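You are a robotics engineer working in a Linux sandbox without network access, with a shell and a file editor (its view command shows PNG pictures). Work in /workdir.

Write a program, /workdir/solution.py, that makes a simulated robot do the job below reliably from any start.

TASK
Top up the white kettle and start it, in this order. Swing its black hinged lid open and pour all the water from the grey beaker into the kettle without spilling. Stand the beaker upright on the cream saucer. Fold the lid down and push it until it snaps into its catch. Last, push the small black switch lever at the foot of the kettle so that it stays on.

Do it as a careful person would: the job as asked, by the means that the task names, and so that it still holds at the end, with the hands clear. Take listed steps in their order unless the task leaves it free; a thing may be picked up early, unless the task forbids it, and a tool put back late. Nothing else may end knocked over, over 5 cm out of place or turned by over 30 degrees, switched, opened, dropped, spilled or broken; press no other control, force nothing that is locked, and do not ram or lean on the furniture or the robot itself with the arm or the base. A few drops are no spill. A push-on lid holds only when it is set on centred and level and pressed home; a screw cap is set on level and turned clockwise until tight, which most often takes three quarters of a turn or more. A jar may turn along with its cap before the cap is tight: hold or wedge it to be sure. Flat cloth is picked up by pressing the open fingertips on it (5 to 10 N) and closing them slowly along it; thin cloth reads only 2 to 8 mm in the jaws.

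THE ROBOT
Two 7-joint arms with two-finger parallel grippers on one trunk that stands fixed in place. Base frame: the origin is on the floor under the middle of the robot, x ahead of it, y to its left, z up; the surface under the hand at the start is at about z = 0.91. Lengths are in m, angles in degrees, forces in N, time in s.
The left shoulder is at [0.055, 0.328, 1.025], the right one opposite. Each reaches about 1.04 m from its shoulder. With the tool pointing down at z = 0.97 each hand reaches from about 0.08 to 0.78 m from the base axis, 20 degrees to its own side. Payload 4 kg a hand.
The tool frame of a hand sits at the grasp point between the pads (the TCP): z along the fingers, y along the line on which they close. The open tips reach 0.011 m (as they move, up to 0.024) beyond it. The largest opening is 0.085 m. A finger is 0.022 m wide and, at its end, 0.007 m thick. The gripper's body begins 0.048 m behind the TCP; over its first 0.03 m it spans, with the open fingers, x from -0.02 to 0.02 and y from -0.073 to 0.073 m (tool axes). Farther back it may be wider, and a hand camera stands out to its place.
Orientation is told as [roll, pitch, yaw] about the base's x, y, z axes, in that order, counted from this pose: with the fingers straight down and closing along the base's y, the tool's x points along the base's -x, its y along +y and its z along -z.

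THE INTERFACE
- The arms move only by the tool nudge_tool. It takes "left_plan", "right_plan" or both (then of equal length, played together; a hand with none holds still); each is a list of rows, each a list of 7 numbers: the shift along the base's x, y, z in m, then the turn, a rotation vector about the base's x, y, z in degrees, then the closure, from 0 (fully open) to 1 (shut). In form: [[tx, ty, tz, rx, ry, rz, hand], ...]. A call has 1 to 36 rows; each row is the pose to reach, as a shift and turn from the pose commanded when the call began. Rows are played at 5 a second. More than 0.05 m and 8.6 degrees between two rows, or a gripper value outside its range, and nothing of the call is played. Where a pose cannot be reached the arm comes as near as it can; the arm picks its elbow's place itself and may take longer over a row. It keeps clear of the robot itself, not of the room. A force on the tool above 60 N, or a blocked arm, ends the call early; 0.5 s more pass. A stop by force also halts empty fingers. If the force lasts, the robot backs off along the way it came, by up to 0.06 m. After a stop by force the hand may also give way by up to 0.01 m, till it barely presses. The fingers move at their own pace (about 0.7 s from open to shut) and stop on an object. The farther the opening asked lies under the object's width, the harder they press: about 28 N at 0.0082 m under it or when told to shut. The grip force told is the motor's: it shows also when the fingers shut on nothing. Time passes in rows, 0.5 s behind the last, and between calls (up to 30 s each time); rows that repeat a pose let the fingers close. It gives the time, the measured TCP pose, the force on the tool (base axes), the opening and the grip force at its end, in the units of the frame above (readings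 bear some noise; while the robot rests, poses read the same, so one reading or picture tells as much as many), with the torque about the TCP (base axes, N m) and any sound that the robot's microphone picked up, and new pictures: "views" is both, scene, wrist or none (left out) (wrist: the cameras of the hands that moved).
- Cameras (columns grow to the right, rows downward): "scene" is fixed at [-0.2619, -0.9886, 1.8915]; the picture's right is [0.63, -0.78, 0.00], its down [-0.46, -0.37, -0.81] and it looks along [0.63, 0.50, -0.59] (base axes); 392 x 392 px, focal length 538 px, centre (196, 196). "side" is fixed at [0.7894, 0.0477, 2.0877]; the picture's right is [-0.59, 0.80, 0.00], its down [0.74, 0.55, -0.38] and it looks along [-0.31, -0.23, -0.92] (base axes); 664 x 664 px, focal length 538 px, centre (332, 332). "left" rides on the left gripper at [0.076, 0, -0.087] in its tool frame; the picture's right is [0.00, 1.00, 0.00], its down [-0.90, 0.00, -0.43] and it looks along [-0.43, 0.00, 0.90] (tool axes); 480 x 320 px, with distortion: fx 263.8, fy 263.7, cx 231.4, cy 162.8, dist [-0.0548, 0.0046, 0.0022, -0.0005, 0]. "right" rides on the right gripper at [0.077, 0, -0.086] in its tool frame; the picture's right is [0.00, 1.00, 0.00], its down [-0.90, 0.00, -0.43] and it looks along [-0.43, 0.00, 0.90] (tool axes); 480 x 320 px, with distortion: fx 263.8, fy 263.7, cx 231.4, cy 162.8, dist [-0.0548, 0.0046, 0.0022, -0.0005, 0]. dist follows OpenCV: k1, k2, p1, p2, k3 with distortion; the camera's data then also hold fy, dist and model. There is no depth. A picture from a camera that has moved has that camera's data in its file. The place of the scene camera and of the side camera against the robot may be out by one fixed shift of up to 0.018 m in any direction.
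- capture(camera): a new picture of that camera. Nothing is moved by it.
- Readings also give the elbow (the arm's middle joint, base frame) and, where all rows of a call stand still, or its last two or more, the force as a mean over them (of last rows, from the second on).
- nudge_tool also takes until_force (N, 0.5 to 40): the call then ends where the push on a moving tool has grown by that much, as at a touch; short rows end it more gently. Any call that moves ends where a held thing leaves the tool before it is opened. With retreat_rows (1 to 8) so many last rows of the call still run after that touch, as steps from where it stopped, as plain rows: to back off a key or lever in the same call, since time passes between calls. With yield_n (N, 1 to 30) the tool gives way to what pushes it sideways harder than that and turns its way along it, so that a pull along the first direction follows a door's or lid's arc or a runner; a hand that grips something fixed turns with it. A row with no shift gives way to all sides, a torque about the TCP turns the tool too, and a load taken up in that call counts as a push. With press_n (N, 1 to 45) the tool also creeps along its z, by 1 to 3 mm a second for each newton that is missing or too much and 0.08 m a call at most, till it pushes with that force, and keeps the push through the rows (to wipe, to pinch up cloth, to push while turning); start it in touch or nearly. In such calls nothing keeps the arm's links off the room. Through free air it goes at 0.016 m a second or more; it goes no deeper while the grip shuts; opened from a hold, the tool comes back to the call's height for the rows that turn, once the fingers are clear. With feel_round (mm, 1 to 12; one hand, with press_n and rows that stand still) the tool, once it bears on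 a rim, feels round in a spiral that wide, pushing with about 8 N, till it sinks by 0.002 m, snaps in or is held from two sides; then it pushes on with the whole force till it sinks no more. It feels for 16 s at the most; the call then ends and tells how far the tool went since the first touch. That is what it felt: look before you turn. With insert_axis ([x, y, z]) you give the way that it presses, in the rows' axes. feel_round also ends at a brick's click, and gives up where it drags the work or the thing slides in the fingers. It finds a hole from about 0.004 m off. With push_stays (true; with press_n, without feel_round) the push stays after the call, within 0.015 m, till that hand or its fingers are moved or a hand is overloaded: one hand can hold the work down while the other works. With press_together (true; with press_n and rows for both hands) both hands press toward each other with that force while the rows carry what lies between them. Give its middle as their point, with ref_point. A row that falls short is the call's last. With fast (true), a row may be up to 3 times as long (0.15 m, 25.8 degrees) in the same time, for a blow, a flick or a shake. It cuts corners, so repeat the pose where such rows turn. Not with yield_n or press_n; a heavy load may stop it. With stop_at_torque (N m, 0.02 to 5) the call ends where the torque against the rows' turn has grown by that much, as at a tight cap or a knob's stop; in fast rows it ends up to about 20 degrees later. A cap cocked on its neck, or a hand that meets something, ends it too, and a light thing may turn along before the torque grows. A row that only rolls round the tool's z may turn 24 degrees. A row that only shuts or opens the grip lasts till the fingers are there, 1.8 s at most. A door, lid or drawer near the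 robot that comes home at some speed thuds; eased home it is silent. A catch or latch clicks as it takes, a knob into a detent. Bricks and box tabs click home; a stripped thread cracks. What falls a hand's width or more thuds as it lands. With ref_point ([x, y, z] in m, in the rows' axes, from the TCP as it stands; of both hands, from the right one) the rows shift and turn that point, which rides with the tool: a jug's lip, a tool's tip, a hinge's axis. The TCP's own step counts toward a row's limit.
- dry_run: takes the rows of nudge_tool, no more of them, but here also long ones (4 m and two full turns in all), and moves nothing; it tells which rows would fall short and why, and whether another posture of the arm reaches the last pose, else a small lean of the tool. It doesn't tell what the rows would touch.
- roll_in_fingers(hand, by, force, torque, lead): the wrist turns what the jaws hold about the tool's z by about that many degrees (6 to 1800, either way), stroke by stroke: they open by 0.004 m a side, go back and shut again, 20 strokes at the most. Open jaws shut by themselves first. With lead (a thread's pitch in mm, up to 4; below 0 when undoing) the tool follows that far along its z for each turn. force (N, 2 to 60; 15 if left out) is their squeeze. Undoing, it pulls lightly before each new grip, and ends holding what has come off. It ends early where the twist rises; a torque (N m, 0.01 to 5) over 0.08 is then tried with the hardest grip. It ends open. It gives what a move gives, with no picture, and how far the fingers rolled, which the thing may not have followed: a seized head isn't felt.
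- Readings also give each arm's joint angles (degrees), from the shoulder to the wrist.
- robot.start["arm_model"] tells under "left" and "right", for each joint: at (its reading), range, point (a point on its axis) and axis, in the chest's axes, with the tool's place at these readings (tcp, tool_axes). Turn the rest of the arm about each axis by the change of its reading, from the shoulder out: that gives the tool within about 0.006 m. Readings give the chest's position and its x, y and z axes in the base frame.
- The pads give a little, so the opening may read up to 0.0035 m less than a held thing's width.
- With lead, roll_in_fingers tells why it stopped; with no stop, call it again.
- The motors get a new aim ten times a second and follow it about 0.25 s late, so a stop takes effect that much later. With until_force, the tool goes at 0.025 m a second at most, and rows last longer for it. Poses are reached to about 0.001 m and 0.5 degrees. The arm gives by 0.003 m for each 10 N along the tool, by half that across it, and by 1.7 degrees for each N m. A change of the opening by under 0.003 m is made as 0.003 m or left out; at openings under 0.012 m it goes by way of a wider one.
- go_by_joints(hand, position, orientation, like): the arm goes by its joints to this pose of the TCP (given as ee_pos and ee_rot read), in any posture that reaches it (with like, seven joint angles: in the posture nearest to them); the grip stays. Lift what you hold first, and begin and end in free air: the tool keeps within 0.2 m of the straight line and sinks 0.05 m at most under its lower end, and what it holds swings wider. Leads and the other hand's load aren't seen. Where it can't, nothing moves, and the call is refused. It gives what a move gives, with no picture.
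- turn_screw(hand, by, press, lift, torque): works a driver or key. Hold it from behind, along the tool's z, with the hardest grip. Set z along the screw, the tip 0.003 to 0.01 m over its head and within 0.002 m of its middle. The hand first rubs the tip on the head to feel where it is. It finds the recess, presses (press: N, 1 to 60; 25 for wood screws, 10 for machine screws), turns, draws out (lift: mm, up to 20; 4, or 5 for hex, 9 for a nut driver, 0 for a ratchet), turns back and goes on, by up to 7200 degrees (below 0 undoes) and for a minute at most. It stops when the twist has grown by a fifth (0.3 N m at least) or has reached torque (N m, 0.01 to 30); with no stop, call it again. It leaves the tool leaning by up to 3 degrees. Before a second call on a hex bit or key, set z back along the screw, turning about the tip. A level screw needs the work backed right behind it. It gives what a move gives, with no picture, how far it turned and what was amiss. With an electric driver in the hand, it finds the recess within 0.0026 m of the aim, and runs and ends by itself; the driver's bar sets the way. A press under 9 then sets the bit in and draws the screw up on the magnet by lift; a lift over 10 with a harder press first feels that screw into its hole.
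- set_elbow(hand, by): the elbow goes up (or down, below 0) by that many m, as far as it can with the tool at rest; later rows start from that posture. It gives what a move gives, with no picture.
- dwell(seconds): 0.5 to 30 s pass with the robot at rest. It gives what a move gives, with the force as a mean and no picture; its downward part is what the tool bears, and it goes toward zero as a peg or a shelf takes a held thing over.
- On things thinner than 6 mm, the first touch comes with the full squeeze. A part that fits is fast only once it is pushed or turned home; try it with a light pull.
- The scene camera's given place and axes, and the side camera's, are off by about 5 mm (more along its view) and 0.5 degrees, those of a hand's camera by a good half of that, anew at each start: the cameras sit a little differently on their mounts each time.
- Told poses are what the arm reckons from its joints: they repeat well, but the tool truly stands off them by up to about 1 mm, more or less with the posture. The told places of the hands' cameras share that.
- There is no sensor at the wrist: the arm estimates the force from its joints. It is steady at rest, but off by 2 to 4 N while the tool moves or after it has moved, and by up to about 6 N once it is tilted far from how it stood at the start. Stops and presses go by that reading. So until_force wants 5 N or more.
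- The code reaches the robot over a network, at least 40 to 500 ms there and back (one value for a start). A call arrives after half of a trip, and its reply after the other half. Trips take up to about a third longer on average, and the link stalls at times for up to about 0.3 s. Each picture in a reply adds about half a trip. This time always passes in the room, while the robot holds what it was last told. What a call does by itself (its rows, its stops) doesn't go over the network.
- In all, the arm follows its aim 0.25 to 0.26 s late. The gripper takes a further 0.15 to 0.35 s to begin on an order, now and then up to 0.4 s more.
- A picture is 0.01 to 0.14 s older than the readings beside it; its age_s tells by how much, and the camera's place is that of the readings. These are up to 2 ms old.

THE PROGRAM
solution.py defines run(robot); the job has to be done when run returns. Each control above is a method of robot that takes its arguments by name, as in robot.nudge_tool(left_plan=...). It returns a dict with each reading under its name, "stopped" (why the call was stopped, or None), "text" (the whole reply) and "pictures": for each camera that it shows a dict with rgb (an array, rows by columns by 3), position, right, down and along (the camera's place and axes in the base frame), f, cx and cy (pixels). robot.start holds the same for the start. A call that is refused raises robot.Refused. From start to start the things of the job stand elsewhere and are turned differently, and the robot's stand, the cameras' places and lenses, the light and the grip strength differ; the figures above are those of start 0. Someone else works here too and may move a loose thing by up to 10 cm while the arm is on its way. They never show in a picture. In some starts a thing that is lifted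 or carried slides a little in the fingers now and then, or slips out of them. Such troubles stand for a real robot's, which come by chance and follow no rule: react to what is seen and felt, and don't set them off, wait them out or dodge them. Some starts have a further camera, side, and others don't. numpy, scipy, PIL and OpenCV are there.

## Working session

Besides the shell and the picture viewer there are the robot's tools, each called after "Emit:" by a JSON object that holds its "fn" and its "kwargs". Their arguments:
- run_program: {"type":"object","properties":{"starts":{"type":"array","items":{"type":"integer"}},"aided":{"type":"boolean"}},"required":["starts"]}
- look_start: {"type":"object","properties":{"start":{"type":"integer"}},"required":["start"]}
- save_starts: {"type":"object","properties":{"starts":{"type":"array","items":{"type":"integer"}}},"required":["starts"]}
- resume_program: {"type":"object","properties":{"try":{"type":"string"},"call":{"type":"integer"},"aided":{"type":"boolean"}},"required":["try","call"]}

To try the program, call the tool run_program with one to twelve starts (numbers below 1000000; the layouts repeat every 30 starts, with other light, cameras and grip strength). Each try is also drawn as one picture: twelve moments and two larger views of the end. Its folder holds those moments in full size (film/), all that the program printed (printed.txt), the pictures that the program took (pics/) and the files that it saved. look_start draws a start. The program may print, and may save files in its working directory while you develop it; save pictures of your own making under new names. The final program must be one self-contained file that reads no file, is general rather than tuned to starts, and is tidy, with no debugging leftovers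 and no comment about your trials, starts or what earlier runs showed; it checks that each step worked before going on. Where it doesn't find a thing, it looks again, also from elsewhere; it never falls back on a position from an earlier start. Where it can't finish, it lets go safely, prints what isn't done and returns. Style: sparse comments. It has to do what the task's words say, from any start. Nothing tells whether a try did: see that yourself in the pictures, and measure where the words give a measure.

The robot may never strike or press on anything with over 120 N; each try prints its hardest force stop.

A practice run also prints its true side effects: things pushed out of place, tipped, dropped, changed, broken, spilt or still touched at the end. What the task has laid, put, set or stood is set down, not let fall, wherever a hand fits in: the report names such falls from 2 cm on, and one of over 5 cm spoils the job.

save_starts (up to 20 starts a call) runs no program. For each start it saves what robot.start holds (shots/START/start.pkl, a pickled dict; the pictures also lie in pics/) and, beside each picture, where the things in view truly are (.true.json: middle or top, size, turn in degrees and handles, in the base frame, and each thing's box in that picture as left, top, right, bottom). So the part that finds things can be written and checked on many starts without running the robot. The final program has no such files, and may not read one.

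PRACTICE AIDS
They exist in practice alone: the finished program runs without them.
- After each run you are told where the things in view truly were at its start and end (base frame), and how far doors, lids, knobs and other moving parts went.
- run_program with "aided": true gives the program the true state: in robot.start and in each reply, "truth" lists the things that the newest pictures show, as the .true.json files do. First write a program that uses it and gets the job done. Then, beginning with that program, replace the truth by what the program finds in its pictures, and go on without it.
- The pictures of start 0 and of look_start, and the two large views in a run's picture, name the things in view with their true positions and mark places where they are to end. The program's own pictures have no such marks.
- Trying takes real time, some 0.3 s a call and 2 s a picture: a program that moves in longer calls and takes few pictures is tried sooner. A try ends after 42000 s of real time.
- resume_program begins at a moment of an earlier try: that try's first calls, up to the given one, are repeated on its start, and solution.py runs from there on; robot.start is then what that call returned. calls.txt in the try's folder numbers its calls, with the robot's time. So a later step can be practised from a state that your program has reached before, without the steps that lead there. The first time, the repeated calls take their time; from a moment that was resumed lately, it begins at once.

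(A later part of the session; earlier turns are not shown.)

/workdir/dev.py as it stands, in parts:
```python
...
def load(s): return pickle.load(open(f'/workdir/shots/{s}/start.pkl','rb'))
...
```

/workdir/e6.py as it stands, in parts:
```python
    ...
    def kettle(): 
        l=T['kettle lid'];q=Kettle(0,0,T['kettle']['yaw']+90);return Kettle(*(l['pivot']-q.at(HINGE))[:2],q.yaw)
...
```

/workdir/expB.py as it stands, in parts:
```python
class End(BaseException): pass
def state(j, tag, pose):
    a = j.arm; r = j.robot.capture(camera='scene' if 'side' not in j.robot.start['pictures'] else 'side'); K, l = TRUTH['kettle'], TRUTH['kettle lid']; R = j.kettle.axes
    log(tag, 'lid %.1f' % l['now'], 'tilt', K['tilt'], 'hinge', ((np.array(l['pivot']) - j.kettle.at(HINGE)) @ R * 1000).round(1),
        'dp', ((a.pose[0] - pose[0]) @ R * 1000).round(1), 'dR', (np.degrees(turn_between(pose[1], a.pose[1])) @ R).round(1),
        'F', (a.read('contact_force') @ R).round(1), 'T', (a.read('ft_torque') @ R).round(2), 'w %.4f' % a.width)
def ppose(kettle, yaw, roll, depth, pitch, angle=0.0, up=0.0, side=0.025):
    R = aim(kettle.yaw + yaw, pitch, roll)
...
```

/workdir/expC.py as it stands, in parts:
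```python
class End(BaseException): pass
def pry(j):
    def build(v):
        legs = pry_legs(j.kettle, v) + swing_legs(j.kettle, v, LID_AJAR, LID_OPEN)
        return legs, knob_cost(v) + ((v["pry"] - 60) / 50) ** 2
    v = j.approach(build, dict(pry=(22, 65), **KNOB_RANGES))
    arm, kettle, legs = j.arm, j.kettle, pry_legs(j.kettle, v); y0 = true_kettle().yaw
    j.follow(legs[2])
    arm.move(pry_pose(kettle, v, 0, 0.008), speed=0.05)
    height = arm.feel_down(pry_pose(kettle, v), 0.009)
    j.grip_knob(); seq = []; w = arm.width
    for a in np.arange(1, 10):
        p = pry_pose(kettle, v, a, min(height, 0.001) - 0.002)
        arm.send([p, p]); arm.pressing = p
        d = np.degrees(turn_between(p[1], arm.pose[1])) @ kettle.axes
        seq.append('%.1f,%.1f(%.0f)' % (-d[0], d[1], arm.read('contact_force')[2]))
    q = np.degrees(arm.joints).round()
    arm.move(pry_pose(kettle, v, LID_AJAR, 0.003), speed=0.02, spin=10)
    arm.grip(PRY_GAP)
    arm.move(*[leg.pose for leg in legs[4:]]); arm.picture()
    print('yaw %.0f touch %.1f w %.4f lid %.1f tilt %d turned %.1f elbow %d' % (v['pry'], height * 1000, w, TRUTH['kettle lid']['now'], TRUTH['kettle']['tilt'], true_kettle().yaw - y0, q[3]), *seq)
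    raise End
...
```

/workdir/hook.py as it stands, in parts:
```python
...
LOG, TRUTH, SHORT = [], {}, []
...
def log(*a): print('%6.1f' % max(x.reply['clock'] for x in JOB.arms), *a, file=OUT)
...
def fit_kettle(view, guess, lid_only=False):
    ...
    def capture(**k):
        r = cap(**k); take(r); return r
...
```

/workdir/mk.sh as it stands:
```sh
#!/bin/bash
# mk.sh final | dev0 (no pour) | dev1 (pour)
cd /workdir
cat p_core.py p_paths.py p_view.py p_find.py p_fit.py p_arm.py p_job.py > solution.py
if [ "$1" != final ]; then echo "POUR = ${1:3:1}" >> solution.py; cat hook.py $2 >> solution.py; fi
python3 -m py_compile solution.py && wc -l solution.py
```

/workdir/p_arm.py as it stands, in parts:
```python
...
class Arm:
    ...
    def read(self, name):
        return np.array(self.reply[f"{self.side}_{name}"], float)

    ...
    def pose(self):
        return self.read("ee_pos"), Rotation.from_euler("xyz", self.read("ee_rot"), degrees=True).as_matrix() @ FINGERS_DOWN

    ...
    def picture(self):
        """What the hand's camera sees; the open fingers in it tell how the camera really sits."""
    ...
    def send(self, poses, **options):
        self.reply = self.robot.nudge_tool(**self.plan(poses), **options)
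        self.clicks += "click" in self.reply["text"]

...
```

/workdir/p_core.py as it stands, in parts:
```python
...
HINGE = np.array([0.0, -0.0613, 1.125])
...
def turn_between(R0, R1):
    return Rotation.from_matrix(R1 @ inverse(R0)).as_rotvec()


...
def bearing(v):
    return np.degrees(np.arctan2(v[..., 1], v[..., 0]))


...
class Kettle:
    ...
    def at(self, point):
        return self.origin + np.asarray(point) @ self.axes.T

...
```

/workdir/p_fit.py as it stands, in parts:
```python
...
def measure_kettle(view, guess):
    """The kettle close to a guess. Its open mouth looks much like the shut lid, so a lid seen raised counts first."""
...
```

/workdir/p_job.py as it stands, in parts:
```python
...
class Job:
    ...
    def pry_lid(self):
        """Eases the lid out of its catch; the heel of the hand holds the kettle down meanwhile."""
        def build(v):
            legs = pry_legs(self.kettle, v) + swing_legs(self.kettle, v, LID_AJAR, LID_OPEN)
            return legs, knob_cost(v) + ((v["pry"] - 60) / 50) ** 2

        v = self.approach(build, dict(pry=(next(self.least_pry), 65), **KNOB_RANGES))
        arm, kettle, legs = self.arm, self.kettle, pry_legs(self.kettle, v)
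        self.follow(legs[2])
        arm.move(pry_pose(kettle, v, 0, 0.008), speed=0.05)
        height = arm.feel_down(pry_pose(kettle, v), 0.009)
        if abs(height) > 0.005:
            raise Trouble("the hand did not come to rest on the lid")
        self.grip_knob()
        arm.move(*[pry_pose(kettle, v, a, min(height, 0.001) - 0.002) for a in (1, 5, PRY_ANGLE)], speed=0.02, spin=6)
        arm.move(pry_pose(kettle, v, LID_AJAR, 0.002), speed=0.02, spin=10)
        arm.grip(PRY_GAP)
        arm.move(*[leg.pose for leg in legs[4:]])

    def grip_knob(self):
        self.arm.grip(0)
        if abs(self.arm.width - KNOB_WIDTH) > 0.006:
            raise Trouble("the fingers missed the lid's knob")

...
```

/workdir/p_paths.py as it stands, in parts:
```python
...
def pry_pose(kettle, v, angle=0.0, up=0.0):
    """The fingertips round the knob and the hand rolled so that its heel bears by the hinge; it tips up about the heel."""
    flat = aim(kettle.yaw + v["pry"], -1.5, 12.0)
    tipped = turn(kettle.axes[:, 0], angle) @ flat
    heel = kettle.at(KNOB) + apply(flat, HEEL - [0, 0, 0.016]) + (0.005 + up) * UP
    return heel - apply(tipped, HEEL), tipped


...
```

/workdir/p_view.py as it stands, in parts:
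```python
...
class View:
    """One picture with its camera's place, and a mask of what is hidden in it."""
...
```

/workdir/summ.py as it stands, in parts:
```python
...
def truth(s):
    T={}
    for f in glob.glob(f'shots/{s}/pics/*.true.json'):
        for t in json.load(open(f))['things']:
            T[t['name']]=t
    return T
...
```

View /workdir/runs/036_start170/film.png

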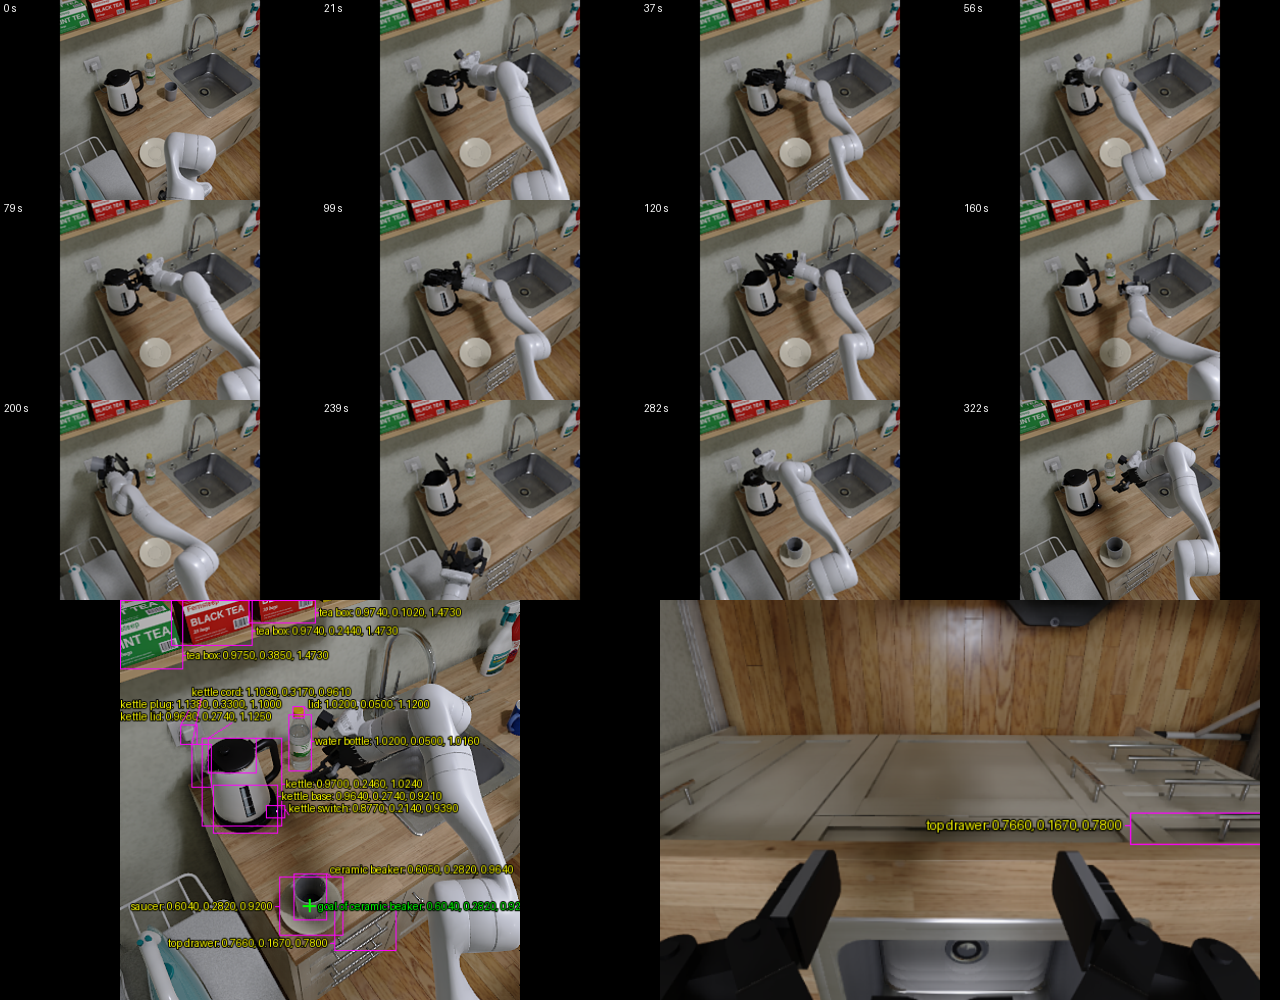

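```bash
cd /workdir; python3 - <<'EOF'
s=open('expC.py').read()
s=s.replace("pry=(22, 65)","pry=(33, 65)")
s=s.replace('''        seq.append('%.1f,%.1f(%.0f)' % (-d[0], d[1], arm.read('contact_force')[2]))
''','''        seq.append('%.1f,%.1f(%.0f)' % (-d[0], d[1], arm.read('contact_force')[2])); state(j, 'a%d' % a, p); arm.picture()
''')
s=s.replace("    j.grip_knob();","    state(j, 'touch', pry_pose(kettle, v)); j.grip_knob(); state(j, 'grip', pry_pose(kettle, v));")
s=s.replace("def pry(j):",'''def state(j, tag, pose):
    a = j.arm; r = j.robot.capture(camera='scene' if 'side' not in j.robot.start['pictures'] else 'side'); K, l = TRUTH['kettle'], TRUTH['kettle lid']; R = j.kettle.axes
    log('##', tag, 'lid %.1f' % l['now'], 'tilt', K['tilt'], 'hinge', ((np.array(l['pivot']) - j.kettle.at(HINGE)) @ R * 1000).round(1), 'body', ((np.array(K['centre']) - j.kettle.at([0, -.028, 1.024])) @ R * 1000).round(),
        'dp', ((a.pose[0] - pose[0]) @ R * 1000).round(1), 'dR', (np.degrees(turn_between(pose[1], a.pose[1])) @ R).round(1),
        'F', (a.read('contact_force') @ R).round(1), 'T', (a.read('ft_torque') @ R).round(2), 'w %.4f' % a.width, 'grip', a.read('finger_force'))
def pry(j):''')
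s=s.replace("LID_AJAR, 0.003","LID_AJAR, 0.002")
open('expD.py','w').write(s)
EOF
./mk.sh dev0 expD.py
```

```text
1634 solution.py
```

Emit:
{"fn": "run_program", "kwargs": {"starts": [170,74], "aided": true}}

```text
start 170: the program ran to its end; ended at 58 s after 46 calls; force stops 0; side effects: none; picture: runs/037_start170/film.png
truly, at the start (base frame, m): kettle lid middle [0.96, 0.265, 1.125], turned to -0.0 degrees (shut 0.0, open 82.0); ceramic beaker middle [0.85, 0.018, 0.958], turned 41.0 degrees; kettle middle [0.96, 0.237, 1.024], turned -90.0 degrees; saucer middle [0.604, 0.282, 0.92], turned -62.0 degrees; kettle switch middle [0.863, 0.213, 0.948], turned to 0.0 degrees (shut 0.0, open 14.0); linen napkin middle [0.25, 0.625, 0.88], its own corners [[0.39, 0.485, 0.88], [0.39, 0.765, 0.88], [0.11, 0.765, 0.88], [0.11, 0.485, 0.88]], 100% lying open; iron heat dial middle [0.635, 0.625, 0.958], turned to 0.0 degrees (shut 0.0, open 270.0); ironing board middle [0.27, 0.625, 0.439], turned 180.0 degrees
truly, at the end (base frame, m): kettle lid middle [0.96, 0.266, 1.128], turned to 2.9 degrees (shut 0.0, open 82.0); ceramic beaker middle [0.85, 0.018, 0.958], turned 41.0 degrees; kettle middle [0.96, 0.238, 1.024], turned -89.0 degrees; saucer middle [0.604, 0.282, 0.92], turned -62.0 degrees; kettle switch middle [0.863, 0.213, 0.948], turned to 0.0 degrees (shut 0.0, open 14.0); tea box middle [0.974, 0.244, 1.473], turned -90.0 degrees; tea box middle [0.975, 0.385, 1.473], turned -89.0 degrees; tea box middle [0.974, 0.102, 1.473], turned -93.0 degrees; lid middle [1.02, 0.05, 1.12], turned -90.0 degrees; kettle plug middle [1.138, 0.33, 1.1], turned -90.0 degrees; kettle base middle [0.96, 0.268, 0.921], turned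 -90.0 degrees; water bottle middle [1.02, 0.05, 1.016], turned -90.0 degrees; kettle cord middle [1.101, 0.313, 0.961]
truly, parts that move: kettle lid turns from 0 (shut) to 82 (open) degrees: -0 at the start, -0 to 7.8 on the way, 2.9 at the end; kettle switch turns from 0 (shut) to 14 (open) degrees: 0 at the start, 0 to 0 on the way, 0 at the end; iron heat dial turns from 0 (shut) to 270 (open) degrees: 0 at the start, 0 to 0 on the way, 0 at the end; top drawer slides from 0 (shut) to 475 (open) mm: 0 at the start, 0 to 0 on the way, 0 at the end
yaw 41 touch -0.3 w 0.0231 lid 2.9 tilt 0 turned 1.1 elbow 30 0.9,-0.1(1) 1.7,-0.1(0) 2.4,-0.2(-0) 0.9,-0.2(1) 0.7,-0.1(2) 0.9,-0.3(2) 0.6,-0.1(2) 0.8,-0.1(1) 1.0,-0.3(2)
clock | 57.1 | real 105

start 74: the program ran to its end; ended at 55 s after 47 calls; force stops 0; side effects: none; picture: runs/037_start74/film.png
truly, at the start (base frame, m): kettle lid middle [0.76, -0.527, 1.125], turned to -0.0 degrees (shut 0.0, open 82.0); ceramic beaker middle [0.377, -0.336, 0.958], turned 16.0 degrees; kettle middle [0.74, -0.547, 1.024], turned -135.0 degrees; saucer middle [0.51, -0.457, 0.92], turned -25.0 degrees; kettle switch middle [0.655, -0.496, 0.948], turned to 0.0 degrees (shut 0.0, open 14.0); handkerchief middle [0.314, 0.431, 0.88], its own corners [[0.32, 0.295, 0.88], [0.447, 0.433, 0.88], [0.31, 0.561, 0.881], [0.183, 0.424, 0.881]], 100% lying open; linen napkin middle [0.513, 0.23, 0.88], its own corners [[0.513, 0.032, 0.88], [0.711, 0.23, 0.88], [0.513, 0.428, 0.88], [0.315, 0.23, 0.88]], 100% lying open; ironing board middle [0.527, 0.216, 0.439], turned 135.0 degrees; top drawer middle [0.554, -0.459, 0.78], slid to 0.0 (shut 0.0, open 0.475); iron plug middle [0.805, 0.239, 1.08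], turned -45.0 degrees
truly, at the end (base frame, m): kettle lid middle [0.761, -0.525, 1.128], turned to 2.9 degrees (shut 0.0, open 82.0); ceramic beaker middle [0.377, -0.336, 0.958], turned 16.0 degrees; kettle middle [0.741, -0.545, 1.024], turned -133.0 degrees; saucer middle [0.51, -0.457, 0.92], turned -25.0 degrees; kettle switch middle [0.655, -0.496, 0.948], turned to 0.0 degrees (shut 0.0, open 14.0); tea box middle [0.756, -0.552, 1.473], turned -135.0 degrees; tea box middle [0.655, -0.652, 1.473], turned -138.0 degrees; tea box middle [0.855, -0.452, 1.473], turned -134.0 degrees; handkerchief middle [0.314, 0.431, 0.88], its own corners [[0.32, 0.295, 0.88], [0.447, 0.433, 0.88], [0.31, 0.561, 0.881], [0.183, 0.424, 0.881]], 100% lying open; linen napkin middle [0.513, 0.23, 0.88], its own corners [[0.513, 0.032, 0.88], [0.711, 0.23, 0.88], [0.513, 0.428, 0.88], [0.315, 0.23, 0.88]], 100% lying open; lid middle [0.651, -0.721, 1.12], turned -135.0 degrees; ceramic beaker middle [0.934, -0.498, 1.486], turned -136.0 degrees; kettle plug middle [0.932, -0.607, 1.1], turned -135.0 degrees; tea box middle [0.555, -0.752, 1.473], turned -136.0 degrees; tea box middle [0.955, -0.352, 1.473], turned -133.0 degrees; ironing board middle [0.527, 0.216, 0.439], turned 135.0 degrees
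truly, parts that move: kettle lid turns from 0 (shut) to 82 (open) degrees: -0 at the start, -0 to 8.1 on the way, 2.9 at the end; kettle switch turns from 0 (shut) to 14 (open) degrees: 0 at the start, 0 to 0 on the way, 0 at the end; top drawer slides from 0 (shut) to 475 (open) mm: 0 at the start, 0 to 0 on the way, 0 at the end
yaw 56 touch -0.1 w 0.0232 lid 2.9 tilt 0 turned 1.8 elbow 100 0.4,-0.2(1) 1.2,-0.2(1) 0.0,-0.0(2) 0.3,-0.0(2) 0.6,-0.2(2) 0.4,-0.0(2) 0.2,0.1(2) 0.5,-0.1(2) 0.4,0.0(1)
clock | 55.0 | real 102
```

```bash
cd /workdir; ./mk.sh final; for s in 170 74; do grep "##\|touch at" runs/037_start$s/out.txt | cut -c1-220; echo; done
```

```text
1498 solution.py
  29.9     touch at -0.3 mm
  29.9 ## touch lid -0.0 tilt 0 hinge [ 0.2 -0.3  0.3] body [ 0. -4.  0.] dp [-0.4 -0.3 -0.3] dR [-0.3 -0.3  0.4] F [-0.1 -2.2  1.4] T [-0.12 -0.12  0.1 ] w 0.0364 grip 0.1
  32.6 ## grip lid -0.0 tilt 0 hinge [ 0.2 -0.3  0.3] body [ 0. -4.  0.] dp [ 0.6 -2.  -0.6] dR [ 0.1  0.3 -0.3] F [ 2.7 -2.9  0.3] T [-0.12 -0.13 -0.2 ] w 0.0231 grip 29.9
  34.1 ## a1 lid 0.0 tilt 0 hinge [0.2 0.7 0.3] body [ 0. -3.  0.] dp [-0.2 -0.8  0.9] dR [-0.9 -0.1  0.2] F [ 3.3 -3.7  0.7] T [-0.43 -0.08 -0.01] w 0.0231 grip 29.9
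  36.0 ## a2 lid 0.1 tilt 0 hinge [0.2 0.7 0.3] body [ 0. -3.  0.] dp [-0.4 -0.5  0.1] dR [-1.7 -0.1  0.5] F [ 3.3 -3.7  0.3] T [-0.72 -0.27  0.2 ] w 0.0231 grip 29.9
  37.8 ## a3 lid 0.1 tilt 0 hinge [ 0.2 -0.3  0.3] body [ 0. -3.  0.] dp [-1.2 -0.8 -0.4] dR [-2.4 -0.2  0.6] F [ 1.9 -3.9 -0.4] T [-0.82  0.05  0.02] w 0.0231 grip 29.9
  39.7 ## a4 lid 2.9 tilt 0 hinge [0.2 0.7 0.3] body [ 0. -3.  0.] dp [-0.7 -0.9  1.5] dR [-0.9 -0.2 -0. ] F [ 3.5 -4.6  0.8] T [-0.36 -0.13 -0.14] w 0.0231 grip 30.2
  41.5 ## a5 lid 4.1 tilt 0 hinge [0.2 0.7 0.3] body [ 0. -3.  0.] dp [-0.4 -0.7  1.9] dR [-0.7 -0.1  0.3] F [ 3.7 -4.8  1.7] T [-0.36 -0.2  -0.02] w 0.0231 grip 29.6
  43.4 ## a6 lid 4.9 tilt 0 hinge [0.2 0.7 0.3] body [ 0. -3.  0.] dp [-0.7 -0.6  1.9] dR [-0.9 -0.3  0.2] F [ 3.4 -4.4  1.9] T [-0.39 -0.15 -0.09] w 0.0231 grip 29.9
  45.2 ## a7 lid 6.1 tilt 0 hinge [0.2 0.7 0.3] body [ 0. -3.  0.] dp [-0.1 -1.1  2.1] dR [-0.6 -0.1  0.2] F [ 3.1 -4.7  1.7] T [-0.29 -0.15 -0.04] w 0.0231 grip 29.5
  47.1 ## a8 lid 7.0 tilt 0 hinge [0.2 0.7 0.3] body [ 0. -3.  0.] dp [ 0.  -0.7  2.2] dR [-0.8 -0.1  0.1] F [ 2.1 -5.6  0.7] T [-0.33 -0.27 -0.04] w 0.0231 grip 30.1
  49.0 ## a9 lid 7.8 tilt 0 hinge [0.2 0.7 0.3] body [ 0. -3.  0.] dp [-0.5 -0.8  2.3] dR [-1.  -0.3 -0.1] F [ 3.5 -5.9  1.9] T [-0.38 -0.42 -0.02] w 0.0231 grip 30.1

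  32.6     touch at -0.1 mm
  32.6 ## touch lid -0.0 tilt 0 hinge [ 0.7 -2.  -0.5] body [ 1. -6. -0.] dp [-0.1 -0.2 -0.1] dR [ 0.1 -0.4 -0.1] F [1.1 1.8 0.2] T [0.1  0.03 0.41] w 0.0364 grip 0.0
  34.8 ## grip lid -0.0 tilt 0 hinge [ 1.4 -1.3 -0.5] body [ 1. -5. -0.] dp [ 1.7 -1.4 -0.8] dR [ 0.2  0.2 -0.2] F [5.  1.4 0.4] T [0.01 0.21 0.3 ] w 0.0232 grip 22.6
  36.0 ## a1 lid 0.0 tilt 0 hinge [ 0.7 -0.6 -0.5] body [ 1. -4. -0.] dp [ 0.7 -0.8  0.7] dR [-0.4 -0.2 -0. ] F [ 6.1 -0.5  1.1] T [-0.26  0.19  0.71] w 0.0232 grip 22.7
  37.4 ## a2 lid 0.2 tilt 0 hinge [ 0.7 -0.6 -0.5] body [ 1. -4. -0.] dp [ 0.7 -0.4 -0.1] dR [-1.2 -0.2  0.1] F [ 5.4 -0.7  0.7] T [-0.69  0.25  0.79] w 0.0232 grip 23.2
  38.7 ## a3 lid 2.5 tilt 0 hinge [ 0.7 -0.6 -0.5] body [ 1. -4. -0.] dp [ 0.4 -0.7  1.5] dR [-0.  -0.  -0.1] F [ 5.7 -0.8  2.5] T [-0.03  0.41  0.48] w 0.0232 grip 22.8
  40.0 ## a4 lid 3.2 tilt 0 hinge [ 0.7 -0.6 -0.5] body [ 1. -4. -0.] dp [ 0.6 -0.6  1.3] dR [-0.3 -0.   0.1] F [ 6.3 -1.7  1.6] T [-0.23  0.35  0.77] w 0.0232 grip 22.4
  41.3 ## a5 lid 3.8 tilt 0 hinge [-0.  -1.3 -0.5] body [ 1. -4. -0.] dp [-0.1 -0.5  1.1] dR [-0.6 -0.2 -0. ] F [ 6.3 -1.9  1.9] T [-0.25  0.33  0.81] w 0.0232 grip 23.2
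  42.6 ## a6 lid 5.1 tilt 0 hinge [ 0.7 -0.6 -0.5] body [-0. -3. -0.] dp [ 0.5 -0.4  1.3] dR [-0.4 -0.   0.2] F [ 6.9 -1.2  1.5] T [-0.18  0.27  0.71] w 0.0232 grip 23.3
  44.0 ## a7 lid 6.2 tilt 0 hinge [ 0.7 -0.6 -0.5] body [ 1. -4. -0.] dp [ 0.8 -0.6  1.5] dR [-0.2  0.1  0. ] F [ 6.6 -0.9  2.4] T [-0.19  0.33  0.82] w 0.0232 grip 23.3
  45.3 ## a8 lid 6.9 tilt 0 hinge [ 0.7 -0.6 -0.5] body [-0. -3. -0.] dp [ 0.2 -0.7  1.4] dR [-0.5 -0.1  0.1] F [ 6.2 -1.1  2.1] T [-0.12  0.37  0.94] w 0.0232 grip 22.8
  46.6 ## a9 lid 8.1 tilt 0 hinge [ 0.7 -0.6 -0.5] body [ 1. -4. -0.] dp [ 0.7 -0.7  1.6] dR [-0.4  0.  -0. ] F [ 7.4 -0.5  1.4] T [-0.01  0.14  0.99] w 0.0232 grip 23.0
```

```bash
cd /workdir; export OMP_NUM_THREADS=1; cat lib.py; cat > track.py <<'EOF'
import sys,glob,json
from lib import *
from dev import truth
from PIL import Image
run=sys.argv[1]; n=int(run.split('start')[1])%30
l=truth(n)['kettle lid']; K0=Kettle(*l['centre'][:2],bearing(np.array(l['axis']))); K=K0
for p in sorted(glob.glob(f'runs/{run}/pics/*_left.png')+glob.glob(f'runs/{run}/pics/*_right.png')):
    d=json.load(open(p[:-4]+'.json')); d['rgb']=np.array(Image.open(p).convert('RGB'))
    if p.split('/')[-1].startswith('000'): continue
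    try: k=measure_kettle(View(d),K)
    except Exception as e: k=None; print(repr(e))
    if k:
        f=fit_kettle(View(d),k); K=k
        print(p.split('/')[-1],'d',((k.origin-K0.origin)@K0.axes*1000).round(1),'yaw %.1f lid %.1f share %.2f n %d'%(k.yaw-K0.yaw,k.lid,f.share,f.count))
    else: print(p.split('/')[-1],'-')
EOF
python3 track.py 036_start170 > t_a.txt 2>&1 & python3 track.py 036_start74 > t_b.txt 2>&1; wait; cat t_a.txt; echo; cat t_b.txt; paste -sd' ' runs/036_start74/calls.txt | sed 's/nudge_tool/n/g; s/capture/PIC/g; s/ s / /g'
```

```text
import pickle,glob,sys,time
exec(''.join(open(f'/workdir/{f}').read() for f in 'p_core.py p_paths.py p_view.py p_find.py p_fit.py p_arm.py p_job.py'.split()))
np.set_printoptions(suppress=True,linewidth=200,precision=3)
def logs(run): return pickle.load(open(f'/workdir/runs/{run}/log.pkl','rb'))
def tk(T):
    l=T['kettle lid'];y=(T['kettle']['yaw']+90+bearing(np.array(l['axis'])))/2
    return Kettle(*(l['pivot']-Kettle(0,0,y).at(HINGE))[:2],y,lid=l['now'])
def mkview(e,mask=True):
    v=View(e[2]);v.position,v.axes=v.corrected(e[7])
    if not mask: return v
    if e[8]: v=v.without([in_hand(e[3],Hold(*e[8]),1.06*BEAKER_SHAPE)])
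    b,(p,R)=hand_balls(e[4]),e[3]
    return v.without_balls(p+b[:,:3]@R.T,b[:,3])
006_left.png d [0.2 2.  1.7] yaw -0.1 lid 0.4 share 0.96 n 338
009_left.png d [0.1 2.7 1.4] yaw -0.0 lid 0.8 share 0.93 n 344
011_left.png -
025_left.png d [6.5 4.8 0.5] yaw 5.7 lid 4.3 share 0.78 n 348
028_left.png d [4.3 4.7 1.7] yaw 6.1 lid 4.0 share 0.74 n 345
040_left.png d [5.7 5.7 1. ] yaw 5.6 lid 4.7 share 0.79 n 340
043_left.png d [4.9 6.4 1.9] yaw 4.9 lid 2.1 share 0.84 n 354
045_left.png -
059_left.png d [ 5.4 10.7  2. ] yaw 5.7 lid 2.2 share 0.78 n 355
061_left.png d [ 3.3 10.6  2.3] yaw 6.6 lid 3.9 share 0.67 n 329
072_left.png d [ 6.4 12.   1.6] yaw 5.8 lid 82.5 share 0.76 n 359
073_left.png d [ 6.5 12.1  1.7] yaw 5.8 lid 82.6 share 0.76 n 358
076_left.png d [ 8.  11.9  1.2] yaw 6.5 lid 82.6 share 0.80 n 231
078_left.png -
082_left.png -
085_left.png -
089_left.png -
092_left.png -
094_left.png -
101_left.png -
105_left.png -
108_left.png d [ 9.4 10.5  0.3] yaw 6.2 lid 1.5 share 0.84 n 230
110_left.png d [12.1  9.6 -0.3] yaw 6.4 lid 1.5 share 0.83 n 171
115_left.png d [9.8 9.3 1.3] yaw 5.6 lid 81.2 share 0.81 n 250
116_left.png d [9.6 9.5 1.5] yaw 5.6 lid 81.2 share 0.84 n 248
117_left.png d [9.7 9.6 1.5] yaw 5.4 lid 81.3 share 0.83 n 247
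121_left.png d [ 5.2  9.5 -0.6] yaw 6.0 lid 82.8 share 0.83 n 303
123_left.png d [5.9 9.7 0.2] yaw 5.3 lid 82.5 share 0.90 n 251
131_left.png d [ 6.4 12.3  1.8] yaw 5.5 lid 1.5 share 0.82 n 343
133_left.png d [ 6.8 12.1  1.8] yaw 5.4 lid 2.1 share 0.80 n 353
136_left.png -
142_left.png d [ 6.9 12.3  1. ] yaw 5.4 lid 0.1 share 0.85 n 351
145_left.png d [ 7.9 12.6  2.8] yaw 5.9 lid 0.7 share 0.84 n 306
147_left.png d [ 7.2 11.9  2.5] yaw 5.1 lid 1.5 share 0.72 n 278
153_left.png d [ 7.  12.2  2.5] yaw 5.2 lid 1.5 share 0.71 n 274
156_left.png d [ 7.9 12.4  2.1] yaw 5.9 lid 0.8 share 0.82 n 304

006_right.png d [-5.3  3.7 -1.5] yaw -0.1 lid -0.6 share 0.91 n 338
010_right.png d [-5.3  5.   0. ] yaw -0.3 lid -1.4 share 0.89 n 326
013_right.png -
028_right.png d [-6.7  6.6 -1.4] yaw 6.2 lid 2.7 share 0.90 n 335
031_right.png d [-5.5  4.8 -1.5] yaw 6.0 lid 2.2 share 0.76 n 382
042_right.png d [-6.7  9.  -1.2] yaw 6.0 lid 83.0 share 0.74 n 337
043_right.png d [-6.7  9.  -1.3] yaw 6.1 lid 83.0 share 0.77 n 337
046_right.png -
049_right.png -
051_right.png -
056_right.png -
059_right.png -
061_right.png -
069_right.png -
073_right.png -
075_right.png d [-3.4  8.4 -2.7] yaw 5.6 lid 1.5 share 0.87 n 218
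077_right.png d [-3.2  7.7 -2.9] yaw 5.3 lid 1.5 share 0.77 n 167
082_right.png d [-3.9  9.4 -2.4] yaw 6.0 lid 83.5 share 0.82 n 294
083_right.png d [-3.4  9.  -2.7] yaw 5.9 lid 82.0 share 0.82 n 295
084_right.png d [-3.5  9.1 -2.7] yaw 5.9 lid 82.3 share 0.82 n 295
087_right.png d [-5.3 10.9 -0.2] yaw 5.8 lid 83.1 share 0.97 n 303
089_right.png d [-5.2  9.5  0.2] yaw 5.6 lid 82.3 share 0.90 n 260
097_right.png d [-6.6 11.3 -1.4] yaw 5.7 lid 2.6 share 0.81 n 320
100_right.png d [-6.7 11.1 -1.8] yaw 5.6 lid 2.4 share 0.78 n 347
102_right.png -
109_right.png d [-6.2 10.9 -1.9] yaw 5.4 lid -0.9 share 0.79 n 346
111_right.png d [-3.3  6.  -0.9] yaw 4.8 lid -1.2 share 0.75 n 326
114_right.png d [-2.4  6.3 -3.3] yaw 5.1 lid 1.5 share 0.74 n 243
120_right.png d [-2.7  6.3 -3.4] yaw 5.5 lid 1.5 share 0.77 n 246
123_right.png d [-3.1  5.9 -1.1] yaw 4.9 lid -1.1 share 0.73 n 325
1 0.1 PIC 2 0.3 PIC 3 6.8 go_by_joints 4 8.3 n 5 8.4 PIC 6 22.1 go_by_joints 7 25.2 n 8 25.4 PIC 9 28.7 n 10 28.9 PIC 11 30.8 n 12 32.6 n 13 35.8 n 14 37.8 n 15 40.6 n 16 42.4 n 17 44.7 n 18 48.2 n 19 55.1 go_by_joints 20 57.8 n 21 57.9 PIC 22 60.2 n 23 60.3 PIC 24 63.1 n 25 65.2 n 26 67.4 n 27 71.8 n 28 74.3 n 29 77.3 n 30 81.3 n 31 81.4 PIC 32 85.6 PIC 33 89.4 n 34 89.5 PIC 35 107.7 n 36 107.8 PIC 37 110.1 n 38 110.2 PIC 39 113.3 n 40 115.3 n 41 118.0 n 42 118.1 PIC 43 125.5 n 44 125.6 PIC 45 129.3 n 46 129.5 PIC 47 131.9 n 48 132.1 dry_run 49 137.6 n 50 140.4 dwell 51 146.0 n 52 146.1 PIC 53 149.5 n 54 154.9 n 55 155.1 PIC 56 160.0 n 57 160.1 PIC 58 162.9 n 59 163.0 PIC 60 167.1 n 61 168.9 n 62 173.1 n 63 173.2 PIC 64 173.5 PIC 65 173.7 PIC 66 179.1 n 67 179.2 PIC 68 181.4 n 69 181.6 PIC 70 184.2 n 71 187.0 n 72 191.4 n 73 195.0 n 74 197.8 n 75 199.4 n 76 199.5 PIC 77 204.6 n 78 204.9 PIC 79 207.4 n 80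 207.5 PIC 81 209.3 n 82 210.8 n 83 214.2 n 84 216.2 n 85 218.2 n 86 218.3 PIC 87 227.1 n 88 227.2 PIC 89 230.1 n 90 230.2 PIC 91 232.8 n 92 234.6 n 93 237.8 n 94 239.8 n 95 241.4 n 96 241.5 PIC 97 244.0 n 98 244.1 PIC
```

```bash
cd /workdir; cat > solution.py <<'EOF'
def run(robot):
    print([l for l in robot.start["text"].split("\n") if not l.startswith(("left", "chest"))])
    r = robot.capture(camera="right")
    robot.capture(camera="scene")
EOF
```

```text
(no output)
```

Emit:
{"fn": "resume_program", "kwargs": {"try": "036_start74", "call": 15, "aided": true}}

```text
start 74: the program ran to its end; ended at 41 s after 2 calls; force stops 0; side effects: kettle lid is still touched; picture: runs/038_start74/film.png
truly, at the start (base frame, m): kettle lid middle [0.76, -0.527, 1.125], turned to -0.0 degrees (shut 0.0, open 82.0); ceramic beaker middle [0.377, -0.336, 0.958], turned 16.0 degrees; kettle middle [0.74, -0.547, 1.024], turned -135.0 degrees; saucer middle [0.51, -0.457, 0.92], turned -25.0 degrees; kettle switch middle [0.655, -0.496, 0.948], turned to 0.0 degrees (shut 0.0, open 14.0); handkerchief middle [0.314, 0.431, 0.88], its own corners [[0.32, 0.295, 0.88], [0.447, 0.433, 0.88], [0.31, 0.561, 0.881], [0.183, 0.424, 0.881]], 100% lying open; linen napkin middle [0.513, 0.23, 0.88], its own corners [[0.513, 0.032, 0.88], [0.711, 0.23, 0.88], [0.513, 0.428, 0.88], [0.315, 0.23, 0.88]], 100% lying open; ironing board middle [0.527, 0.216, 0.439], turned 135.0 degrees; top drawer middle [0.554, -0.459, 0.78], slid to 0.0 (shut 0.0, open 0.475); iron plug middle [0.805, 0.239, 1.08], turned -45.0 degrees
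truly, at the end (base frame, m): kettle lid middle [0.76, -0.527, 1.134], turned to 8.9 degrees (shut 0.0, open 82.0); ceramic beaker middle [0.377, -0.336, 0.958], turned 16.0 degrees; kettle middle [0.741, -0.546, 1.024], turned -134.0 degrees; saucer middle [0.51, -0.457, 0.92], turned -25.0 degrees; kettle switch middle [0.655, -0.496, 0.948], turned to 0.0 degrees (shut 0.0, open 14.0); kettle plug middle [0.932, -0.607, 1.1], turned -135.0 degrees; lid middle [0.651, -0.721, 1.12], turned -135.0 degrees; kettle base middle [0.762, -0.525, 0.921], turned -135.0 degrees; kettle cord middle [0.894, -0.592, 0.961]; handkerchief middle [0.314, 0.431, 0.88], its own corners [[0.32, 0.295, 0.88], [0.447, 0.433, 0.88], [0.31, 0.561, 0.881], [0.183, 0.424, 0.881]], 100% lying open; water bottle middle [0.651, -0.721, 1.016], turned -135.0 degrees; linen napkin middle [0.513, 0.23, 0.88], its own corners [[0.513, 0.032, 0.88], [0.711, 0.23, 0.88], [0.513, 0.428, 0.88], [0.315, 0.23, 0.88]], 100% lying open; tea box middle [0.756, -0.552, 1.473], turned -135.0 degrees; tea box middle [0.855, -0.452, 1.473], turned -134.0 degrees; tea box middle [0.655, -0.652, 1.473], turned -138.0 degrees; ceramic beaker middle [0.934, -0.498, 1.486], turned -136.0 degrees
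truly, parts that move: kettle lid turns from 0 (shut) to 82 (open) degrees: -0 at the start, -0 to 8.9 on the way, 8.9 at the end; kettle switch turns from 0 (shut) to 14 (open) degrees: 0 at the start, 0 to 0 on the way, 0 at the end; top drawer slides from 0 (shut) to 475 (open) mm: 0 at the start, 0 to 0 on the way, 0 at the end
['clock: 40.6', 'right_ee_pos: [0.7533, -0.5199, 1.1608]', 'right_ee_rot: [-115.9, 70.8, 68.3]', 'right_contact_force: [3.8, -6.4, 2.0]', 'right_ft_torque: [-0.13, 0.15, 0.45]', 'right_grip_width: 0.0232', 'right_finger_force: 23.1', 'right_joint angles: [-55.0, 44.0, -41.7, 105.4, 34.0, -52.1, -13.3]', 'right_elbow: [0.22, -0.5709, 1.331]', "right joints allow a turn about the tool's z of: [340.0, -360.0]"]
```

Emit:
{"fn": "resume_program", "kwargs": {"try": "036_start74", "call": 17, "aided": true}}

```text
start 74: the program ran to its end; ended at 45 s after 2 calls; force stops 0; side effects: none; picture: runs/039_start74/film.png
truly, at the start (base frame, m): kettle lid middle [0.76, -0.527, 1.125], turned to -0.0 degrees (shut 0.0, open 82.0); ceramic beaker middle [0.377, -0.336, 0.958], turned 16.0 degrees; kettle middle [0.74, -0.547, 1.024], turned -135.0 degrees; saucer middle [0.51, -0.457, 0.92], turned -25.0 degrees; kettle switch middle [0.655, -0.496, 0.948], turned to 0.0 degrees (shut 0.0, open 14.0); handkerchief middle [0.314, 0.431, 0.88], its own corners [[0.32, 0.295, 0.88], [0.447, 0.433, 0.88], [0.31, 0.561, 0.881], [0.183, 0.424, 0.881]], 100% lying open; linen napkin middle [0.513, 0.23, 0.88], its own corners [[0.513, 0.032, 0.88], [0.711, 0.23, 0.88], [0.513, 0.428, 0.88], [0.315, 0.23, 0.88]], 100% lying open; ironing board middle [0.527, 0.216, 0.439], turned 135.0 degrees; top drawer middle [0.554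, -0.459, 0.78], slid to 0.0 (shut 0.0, open 0.475); iron plug middle [0.805, 0.239, 1.08], turned -45.0 degrees
truly, at the end (base frame, m): kettle lid middle [0.761, -0.527, 1.128], turned to 2.9 degrees (shut 0.0, open 82.0); ceramic beaker middle [0.377, -0.336, 0.958], turned 16.0 degrees; kettle middle [0.741, -0.546, 1.024], turned -134.0 degrees; saucer middle [0.51, -0.457, 0.92], turned -25.0 degrees; kettle switch middle [0.655, -0.496, 0.948], turned to 0.0 degrees (shut 0.0, open 14.0); kettle plug middle [0.932, -0.607, 1.1], turned -135.0 degrees; lid middle [0.651, -0.721, 1.12], turned -135.0 degrees; kettle base middle [0.762, -0.525, 0.921], turned -135.0 degrees; kettle cord middle [0.894, -0.592, 0.961]; handkerchief middle [0.314, 0.431, 0.88], its own corners [[0.32, 0.295, 0.88], [0.447, 0.433, 0.88], [0.31, 0.561, 0.881], [0.183, 0.424, 0.881]], 100% lying open; water bottle middle [0.651, -0.721, 1.016], turned -135.0 degrees; linen napkin middle [0.513, 0.23, 0.88], its own corners [[0.513, 0.032, 0.88], [0.711, 0.23, 0.88], [0.513, 0.428, 0.88], [0.315, 0.23, 0.88]], 100% lying open; tea box middle [0.756, -0.552, 1.473], turned -135.0 degrees; tea box middle [0.855, -0.452, 1.473], turned -134.0 degrees; tea box middle [0.655, -0.652, 1.473], turned -138.0 degrees; ceramic beaker middle [0.934, -0.498, 1.486], turned -136.0 degrees
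truly, parts that move: kettle lid turns from 0 (shut) to 82 (open) degrees: -0 at the start, -0 to 8.9 on the way, 2.9 at the end; kettle switch turns from 0 (shut) to 14 (open) degrees: 0 at the start, 0 to 0 on the way, 0 at the end; top drawer slides from 0 (shut) to 475 (open) mm: 0 at the start, 0 to 0 on the way, 0 at the end
['clock: 44.7', 'right_ee_pos: [0.7557, -0.5163, 1.1562]', 'right_ee_rot: [-105.9, 75.4, 77.6]', 'right_contact_force: [3.6, 0.2, -0.3]', 'right_mean force: [3.57, -0.62, -0.51]', 'right_ft_torque: [0.13, -0.05, 0.42]', 'right_grip_width: 0.036', 'right_finger_force: 0.1', 'right_joint angles: [-54.3, 41.1, -40.7, 104.8, 33.8, -46.5, -12.8]', 'right_elbow: [0.214, -0.556, 1.344]', "right joints allow a turn about the tool's z of: [340.0, -360.0]"]
```

Emit:
{"fn": "resume_program", "kwargs": {"try": "036_start170", "call": 25, "aided": true}}

```text
start 170: the program ran to its end; ended at 61 s after 2 calls; force stops 0; side effects: kettle lid is still touched; picture: runs/040_start170/film.png
truly, at the start (base frame, m): kettle lid middle [0.96, 0.265, 1.125], turned to -0.0 degrees (shut 0.0, open 82.0); ceramic beaker middle [0.85, 0.018, 0.958], turned 41.0 degrees; kettle middle [0.96, 0.237, 1.024], turned -90.0 degrees; saucer middle [0.604, 0.282, 0.92], turned -62.0 degrees; kettle switch middle [0.863, 0.213, 0.948], turned to 0.0 degrees (shut 0.0, open 14.0); linen napkin middle [0.25, 0.625, 0.88], its own corners [[0.39, 0.485, 0.88], [0.39, 0.765, 0.88], [0.11, 0.765, 0.88], [0.11, 0.485, 0.88]], 100% lying open; iron heat dial middle [0.635, 0.625, 0.958], turned to 0.0 degrees (shut 0.0, open 270.0); ironing board middle [0.27, 0.625, 0.439], turned 180.0 degrees
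truly, at the end (base frame, m): kettle lid middle [0.968, 0.257, 1.16], turned to 37.6 degrees (shut 0.0, open 82.0); ceramic beaker middle [0.85, 0.018, 0.958], turned 41.0 degrees; kettle middle [0.969, 0.241, 1.024], turned -85.0 degrees; saucer middle [0.604, 0.282, 0.92], turned -62.0 degrees; kettle switch middle [0.874, 0.208, 0.948], turned to 0.0 degrees (shut 0.0, open 14.0); kettle plug middle [1.138, 0.33, 1.1], turned -90.0 degrees; lid middle [1.02, 0.05, 1.12], turned -90.0 degrees; tea box middle [0.974, 0.244, 1.473], turned -90.0 degrees; kettle base middle [0.963, 0.268, 0.921], turned -90.0 degrees; kettle cord middle [1.102, 0.314, 0.961]; water bottle middle [1.02, 0.05, 1.016], turned -90.0 degrees; tea box middle [0.975, 0.385, 1.473], turned -89.0 degrees; tea box middle [0.974, 0.102, 1.473], turned -93.0 degrees
truly, parts that move: kettle lid turns from 0 (shut) to 82 (open) degrees: -0 at the start, -0 to 37.6 on the way, 37.6 at the end; kettle switch turns from 0 (shut) to 14 (open) degrees: 0 at the start, 0 to 0 on the way, 0 at the end; iron heat dial turns from 0 (shut) to 270 (open) degrees: 0 at the start, 0 to 0 on the way, 0 at the end; top drawer slides from 0 (shut) to 475 (open) mm: 0 at the start, 0 to 0 on the way, 0 at the end
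['clock: 60.3', 'right_ee_pos: [0.3736, -0.3348, 1.129]', 'right_ee_rot: [0.2, 0.0, 0.2]', 'right_contact_force: [0.9, 0.5, -0.8]', 'right_ft_torque: [0.01, -0.07, -0.18]', 'right_grip_width: 0.0851', 'right_finger_force: 0.0', 'right_joint angles: [-70.3, 25.4, -101.8, 89.8, 24.8, 95.0, 149.9]', 'right_elbow: [0.107, -0.4991, 1.4081]']
```

```bash
cd /workdir; python3 - <<'EOF'
import cv2,numpy as np
ims=[cv2.imread(f'runs/036_start170/pics/{n}_left.png') for n in ('009','025','028','040','059','061')]
cv2.imwrite('v/lp.png',np.vstack([np.hstack(ims[:3]),np.hstack(ims[3:])]))
EOF
ls runs/040_start170 runs/040_start170/pics | head -30
```

```text
runs/040_start170:
calls.txt
film
film.png
pics
printed.txt
solution.py

runs/040_start170/pics:
035_right.json
035_right.png
036_scene.json
036_scene.png
```

View /workdir/v/lp.png

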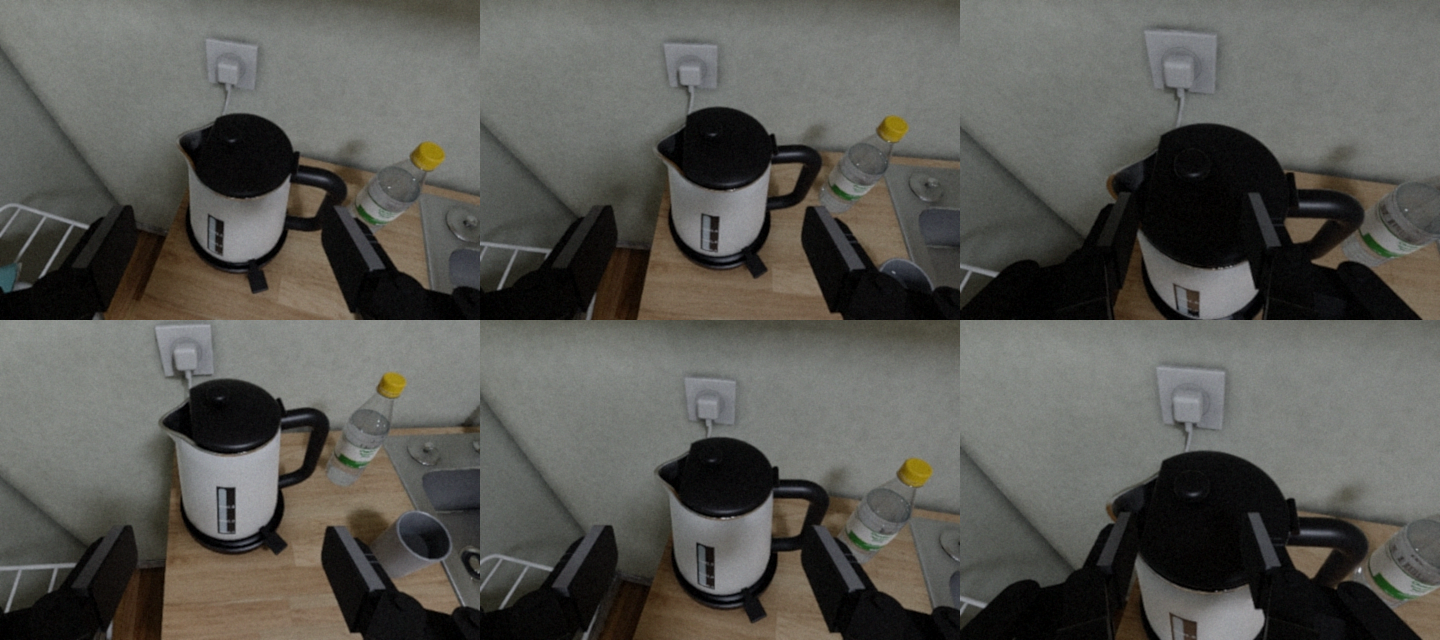

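```bash
cd /workdir; cat > solution.py <<'EOF'
def run(robot):
    print(robot.start["stopped"])
    print([l for l in robot.start["text"].split("\n") if not l.startswith(("right", "chest"))])
    r = robot.capture(camera="left")
EOF
```

```text
(no output)
```

Emit:
{"fn": "resume_program", "kwargs": {"try": "036_start170", "call": 25}}

```text
start 170: the program ran to its end; ended at 61 s after 1 calls; force stops 0; side effects: kettle lid is still touched; picture: runs/041_start170/film.png
truly, at the start (base frame, m): kettle lid middle [0.96, 0.265, 1.125], turned to -0.0 degrees (shut 0.0, open 82.0); ceramic beaker middle [0.85, 0.018, 0.958], turned 41.0 degrees; kettle middle [0.96, 0.237, 1.024], turned -90.0 degrees; saucer middle [0.604, 0.282, 0.92], turned -62.0 degrees; kettle switch middle [0.863, 0.213, 0.948], turned to 0.0 degrees (shut 0.0, open 14.0); linen napkin middle [0.25, 0.625, 0.88], its own corners [[0.39, 0.485, 0.88], [0.39, 0.765, 0.88], [0.11, 0.765, 0.88], [0.11, 0.485, 0.88]], 100% lying open; iron heat dial middle [0.635, 0.625, 0.958], turned to 0.0 degrees (shut 0.0, open 270.0); ironing board middle [0.27, 0.625, 0.439], turned 180.0 degrees
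truly, at the end (base frame, m): kettle lid middle [0.968, 0.257, 1.16], turned to 37.5 degrees (shut 0.0, open 82.0); ceramic beaker middle [0.85, 0.018, 0.958], turned 41.0 degrees; kettle middle [0.969, 0.241, 1.024], turned -85.0 degrees; saucer middle [0.604, 0.282, 0.92], turned -62.0 degrees; kettle switch middle [0.874, 0.208, 0.948], turned to 0.0 degrees (shut 0.0, open 14.0); kettle plug middle [1.138, 0.33, 1.1], turned -90.0 degrees; lid middle [1.02, 0.05, 1.12], turned -90.0 degrees; tea box middle [0.974, 0.244, 1.473], turned -90.0 degrees; kettle base middle [0.963, 0.268, 0.921], turned -90.0 degrees; kettle cord middle [1.102, 0.314, 0.961]; water bottle middle [1.02, 0.05, 1.016], turned -90.0 degrees; tea box middle [0.975, 0.385, 1.473], turned -89.0 degrees; tea box middle [0.974, 0.102, 1.473], turned -93.0 degrees
truly, parts that move: kettle lid turns from 0 (shut) to 82 (open) degrees: -0 at the start, -0 to 37.6 on the way, 37.5 at the end; kettle switch turns from 0 (shut) to 14 (open) degrees: 0 at the start, 0 to 0 on the way, 0 at the end; iron heat dial turns from 0 (shut) to 270 (open) degrees: 0 at the start, 0 to 0 on the way, 0 at the end
None
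['clock: 60.3', 'left_ee_pos: [0.9557, 0.2465, 1.1961]', 'left_ee_rot: [-60.3, 45.0, 140.8]', 'left_contact_force: [-1.5, -2.1, -1.6]', 'left_ft_torque: [-0.02, -0.13, -0.38]', 'left_grip_width: 0.0234', 'left_finger_force: 29.9', 'left_joint angles: [18.7, 66.1, -13.3, 4.2, 65.3, 62.3, -11.8]', 'left_elbow: [0.4259, 0.2119, 1.1971]', 'left hand out of reach, approached as far as the arm can: row 8 (row 8: joint 4 at its end (1 is at the shoulder); short by 0.005 m and 3.0 degrees)', "left joints allow a turn about the tool's z of: [180.0, -160.0]"]
```

```bash
cd /workdir; ./mk.sh final; ls runs/041_start170/pics
```

```text
1498 solution.py
036_left.json
036_left.png
```

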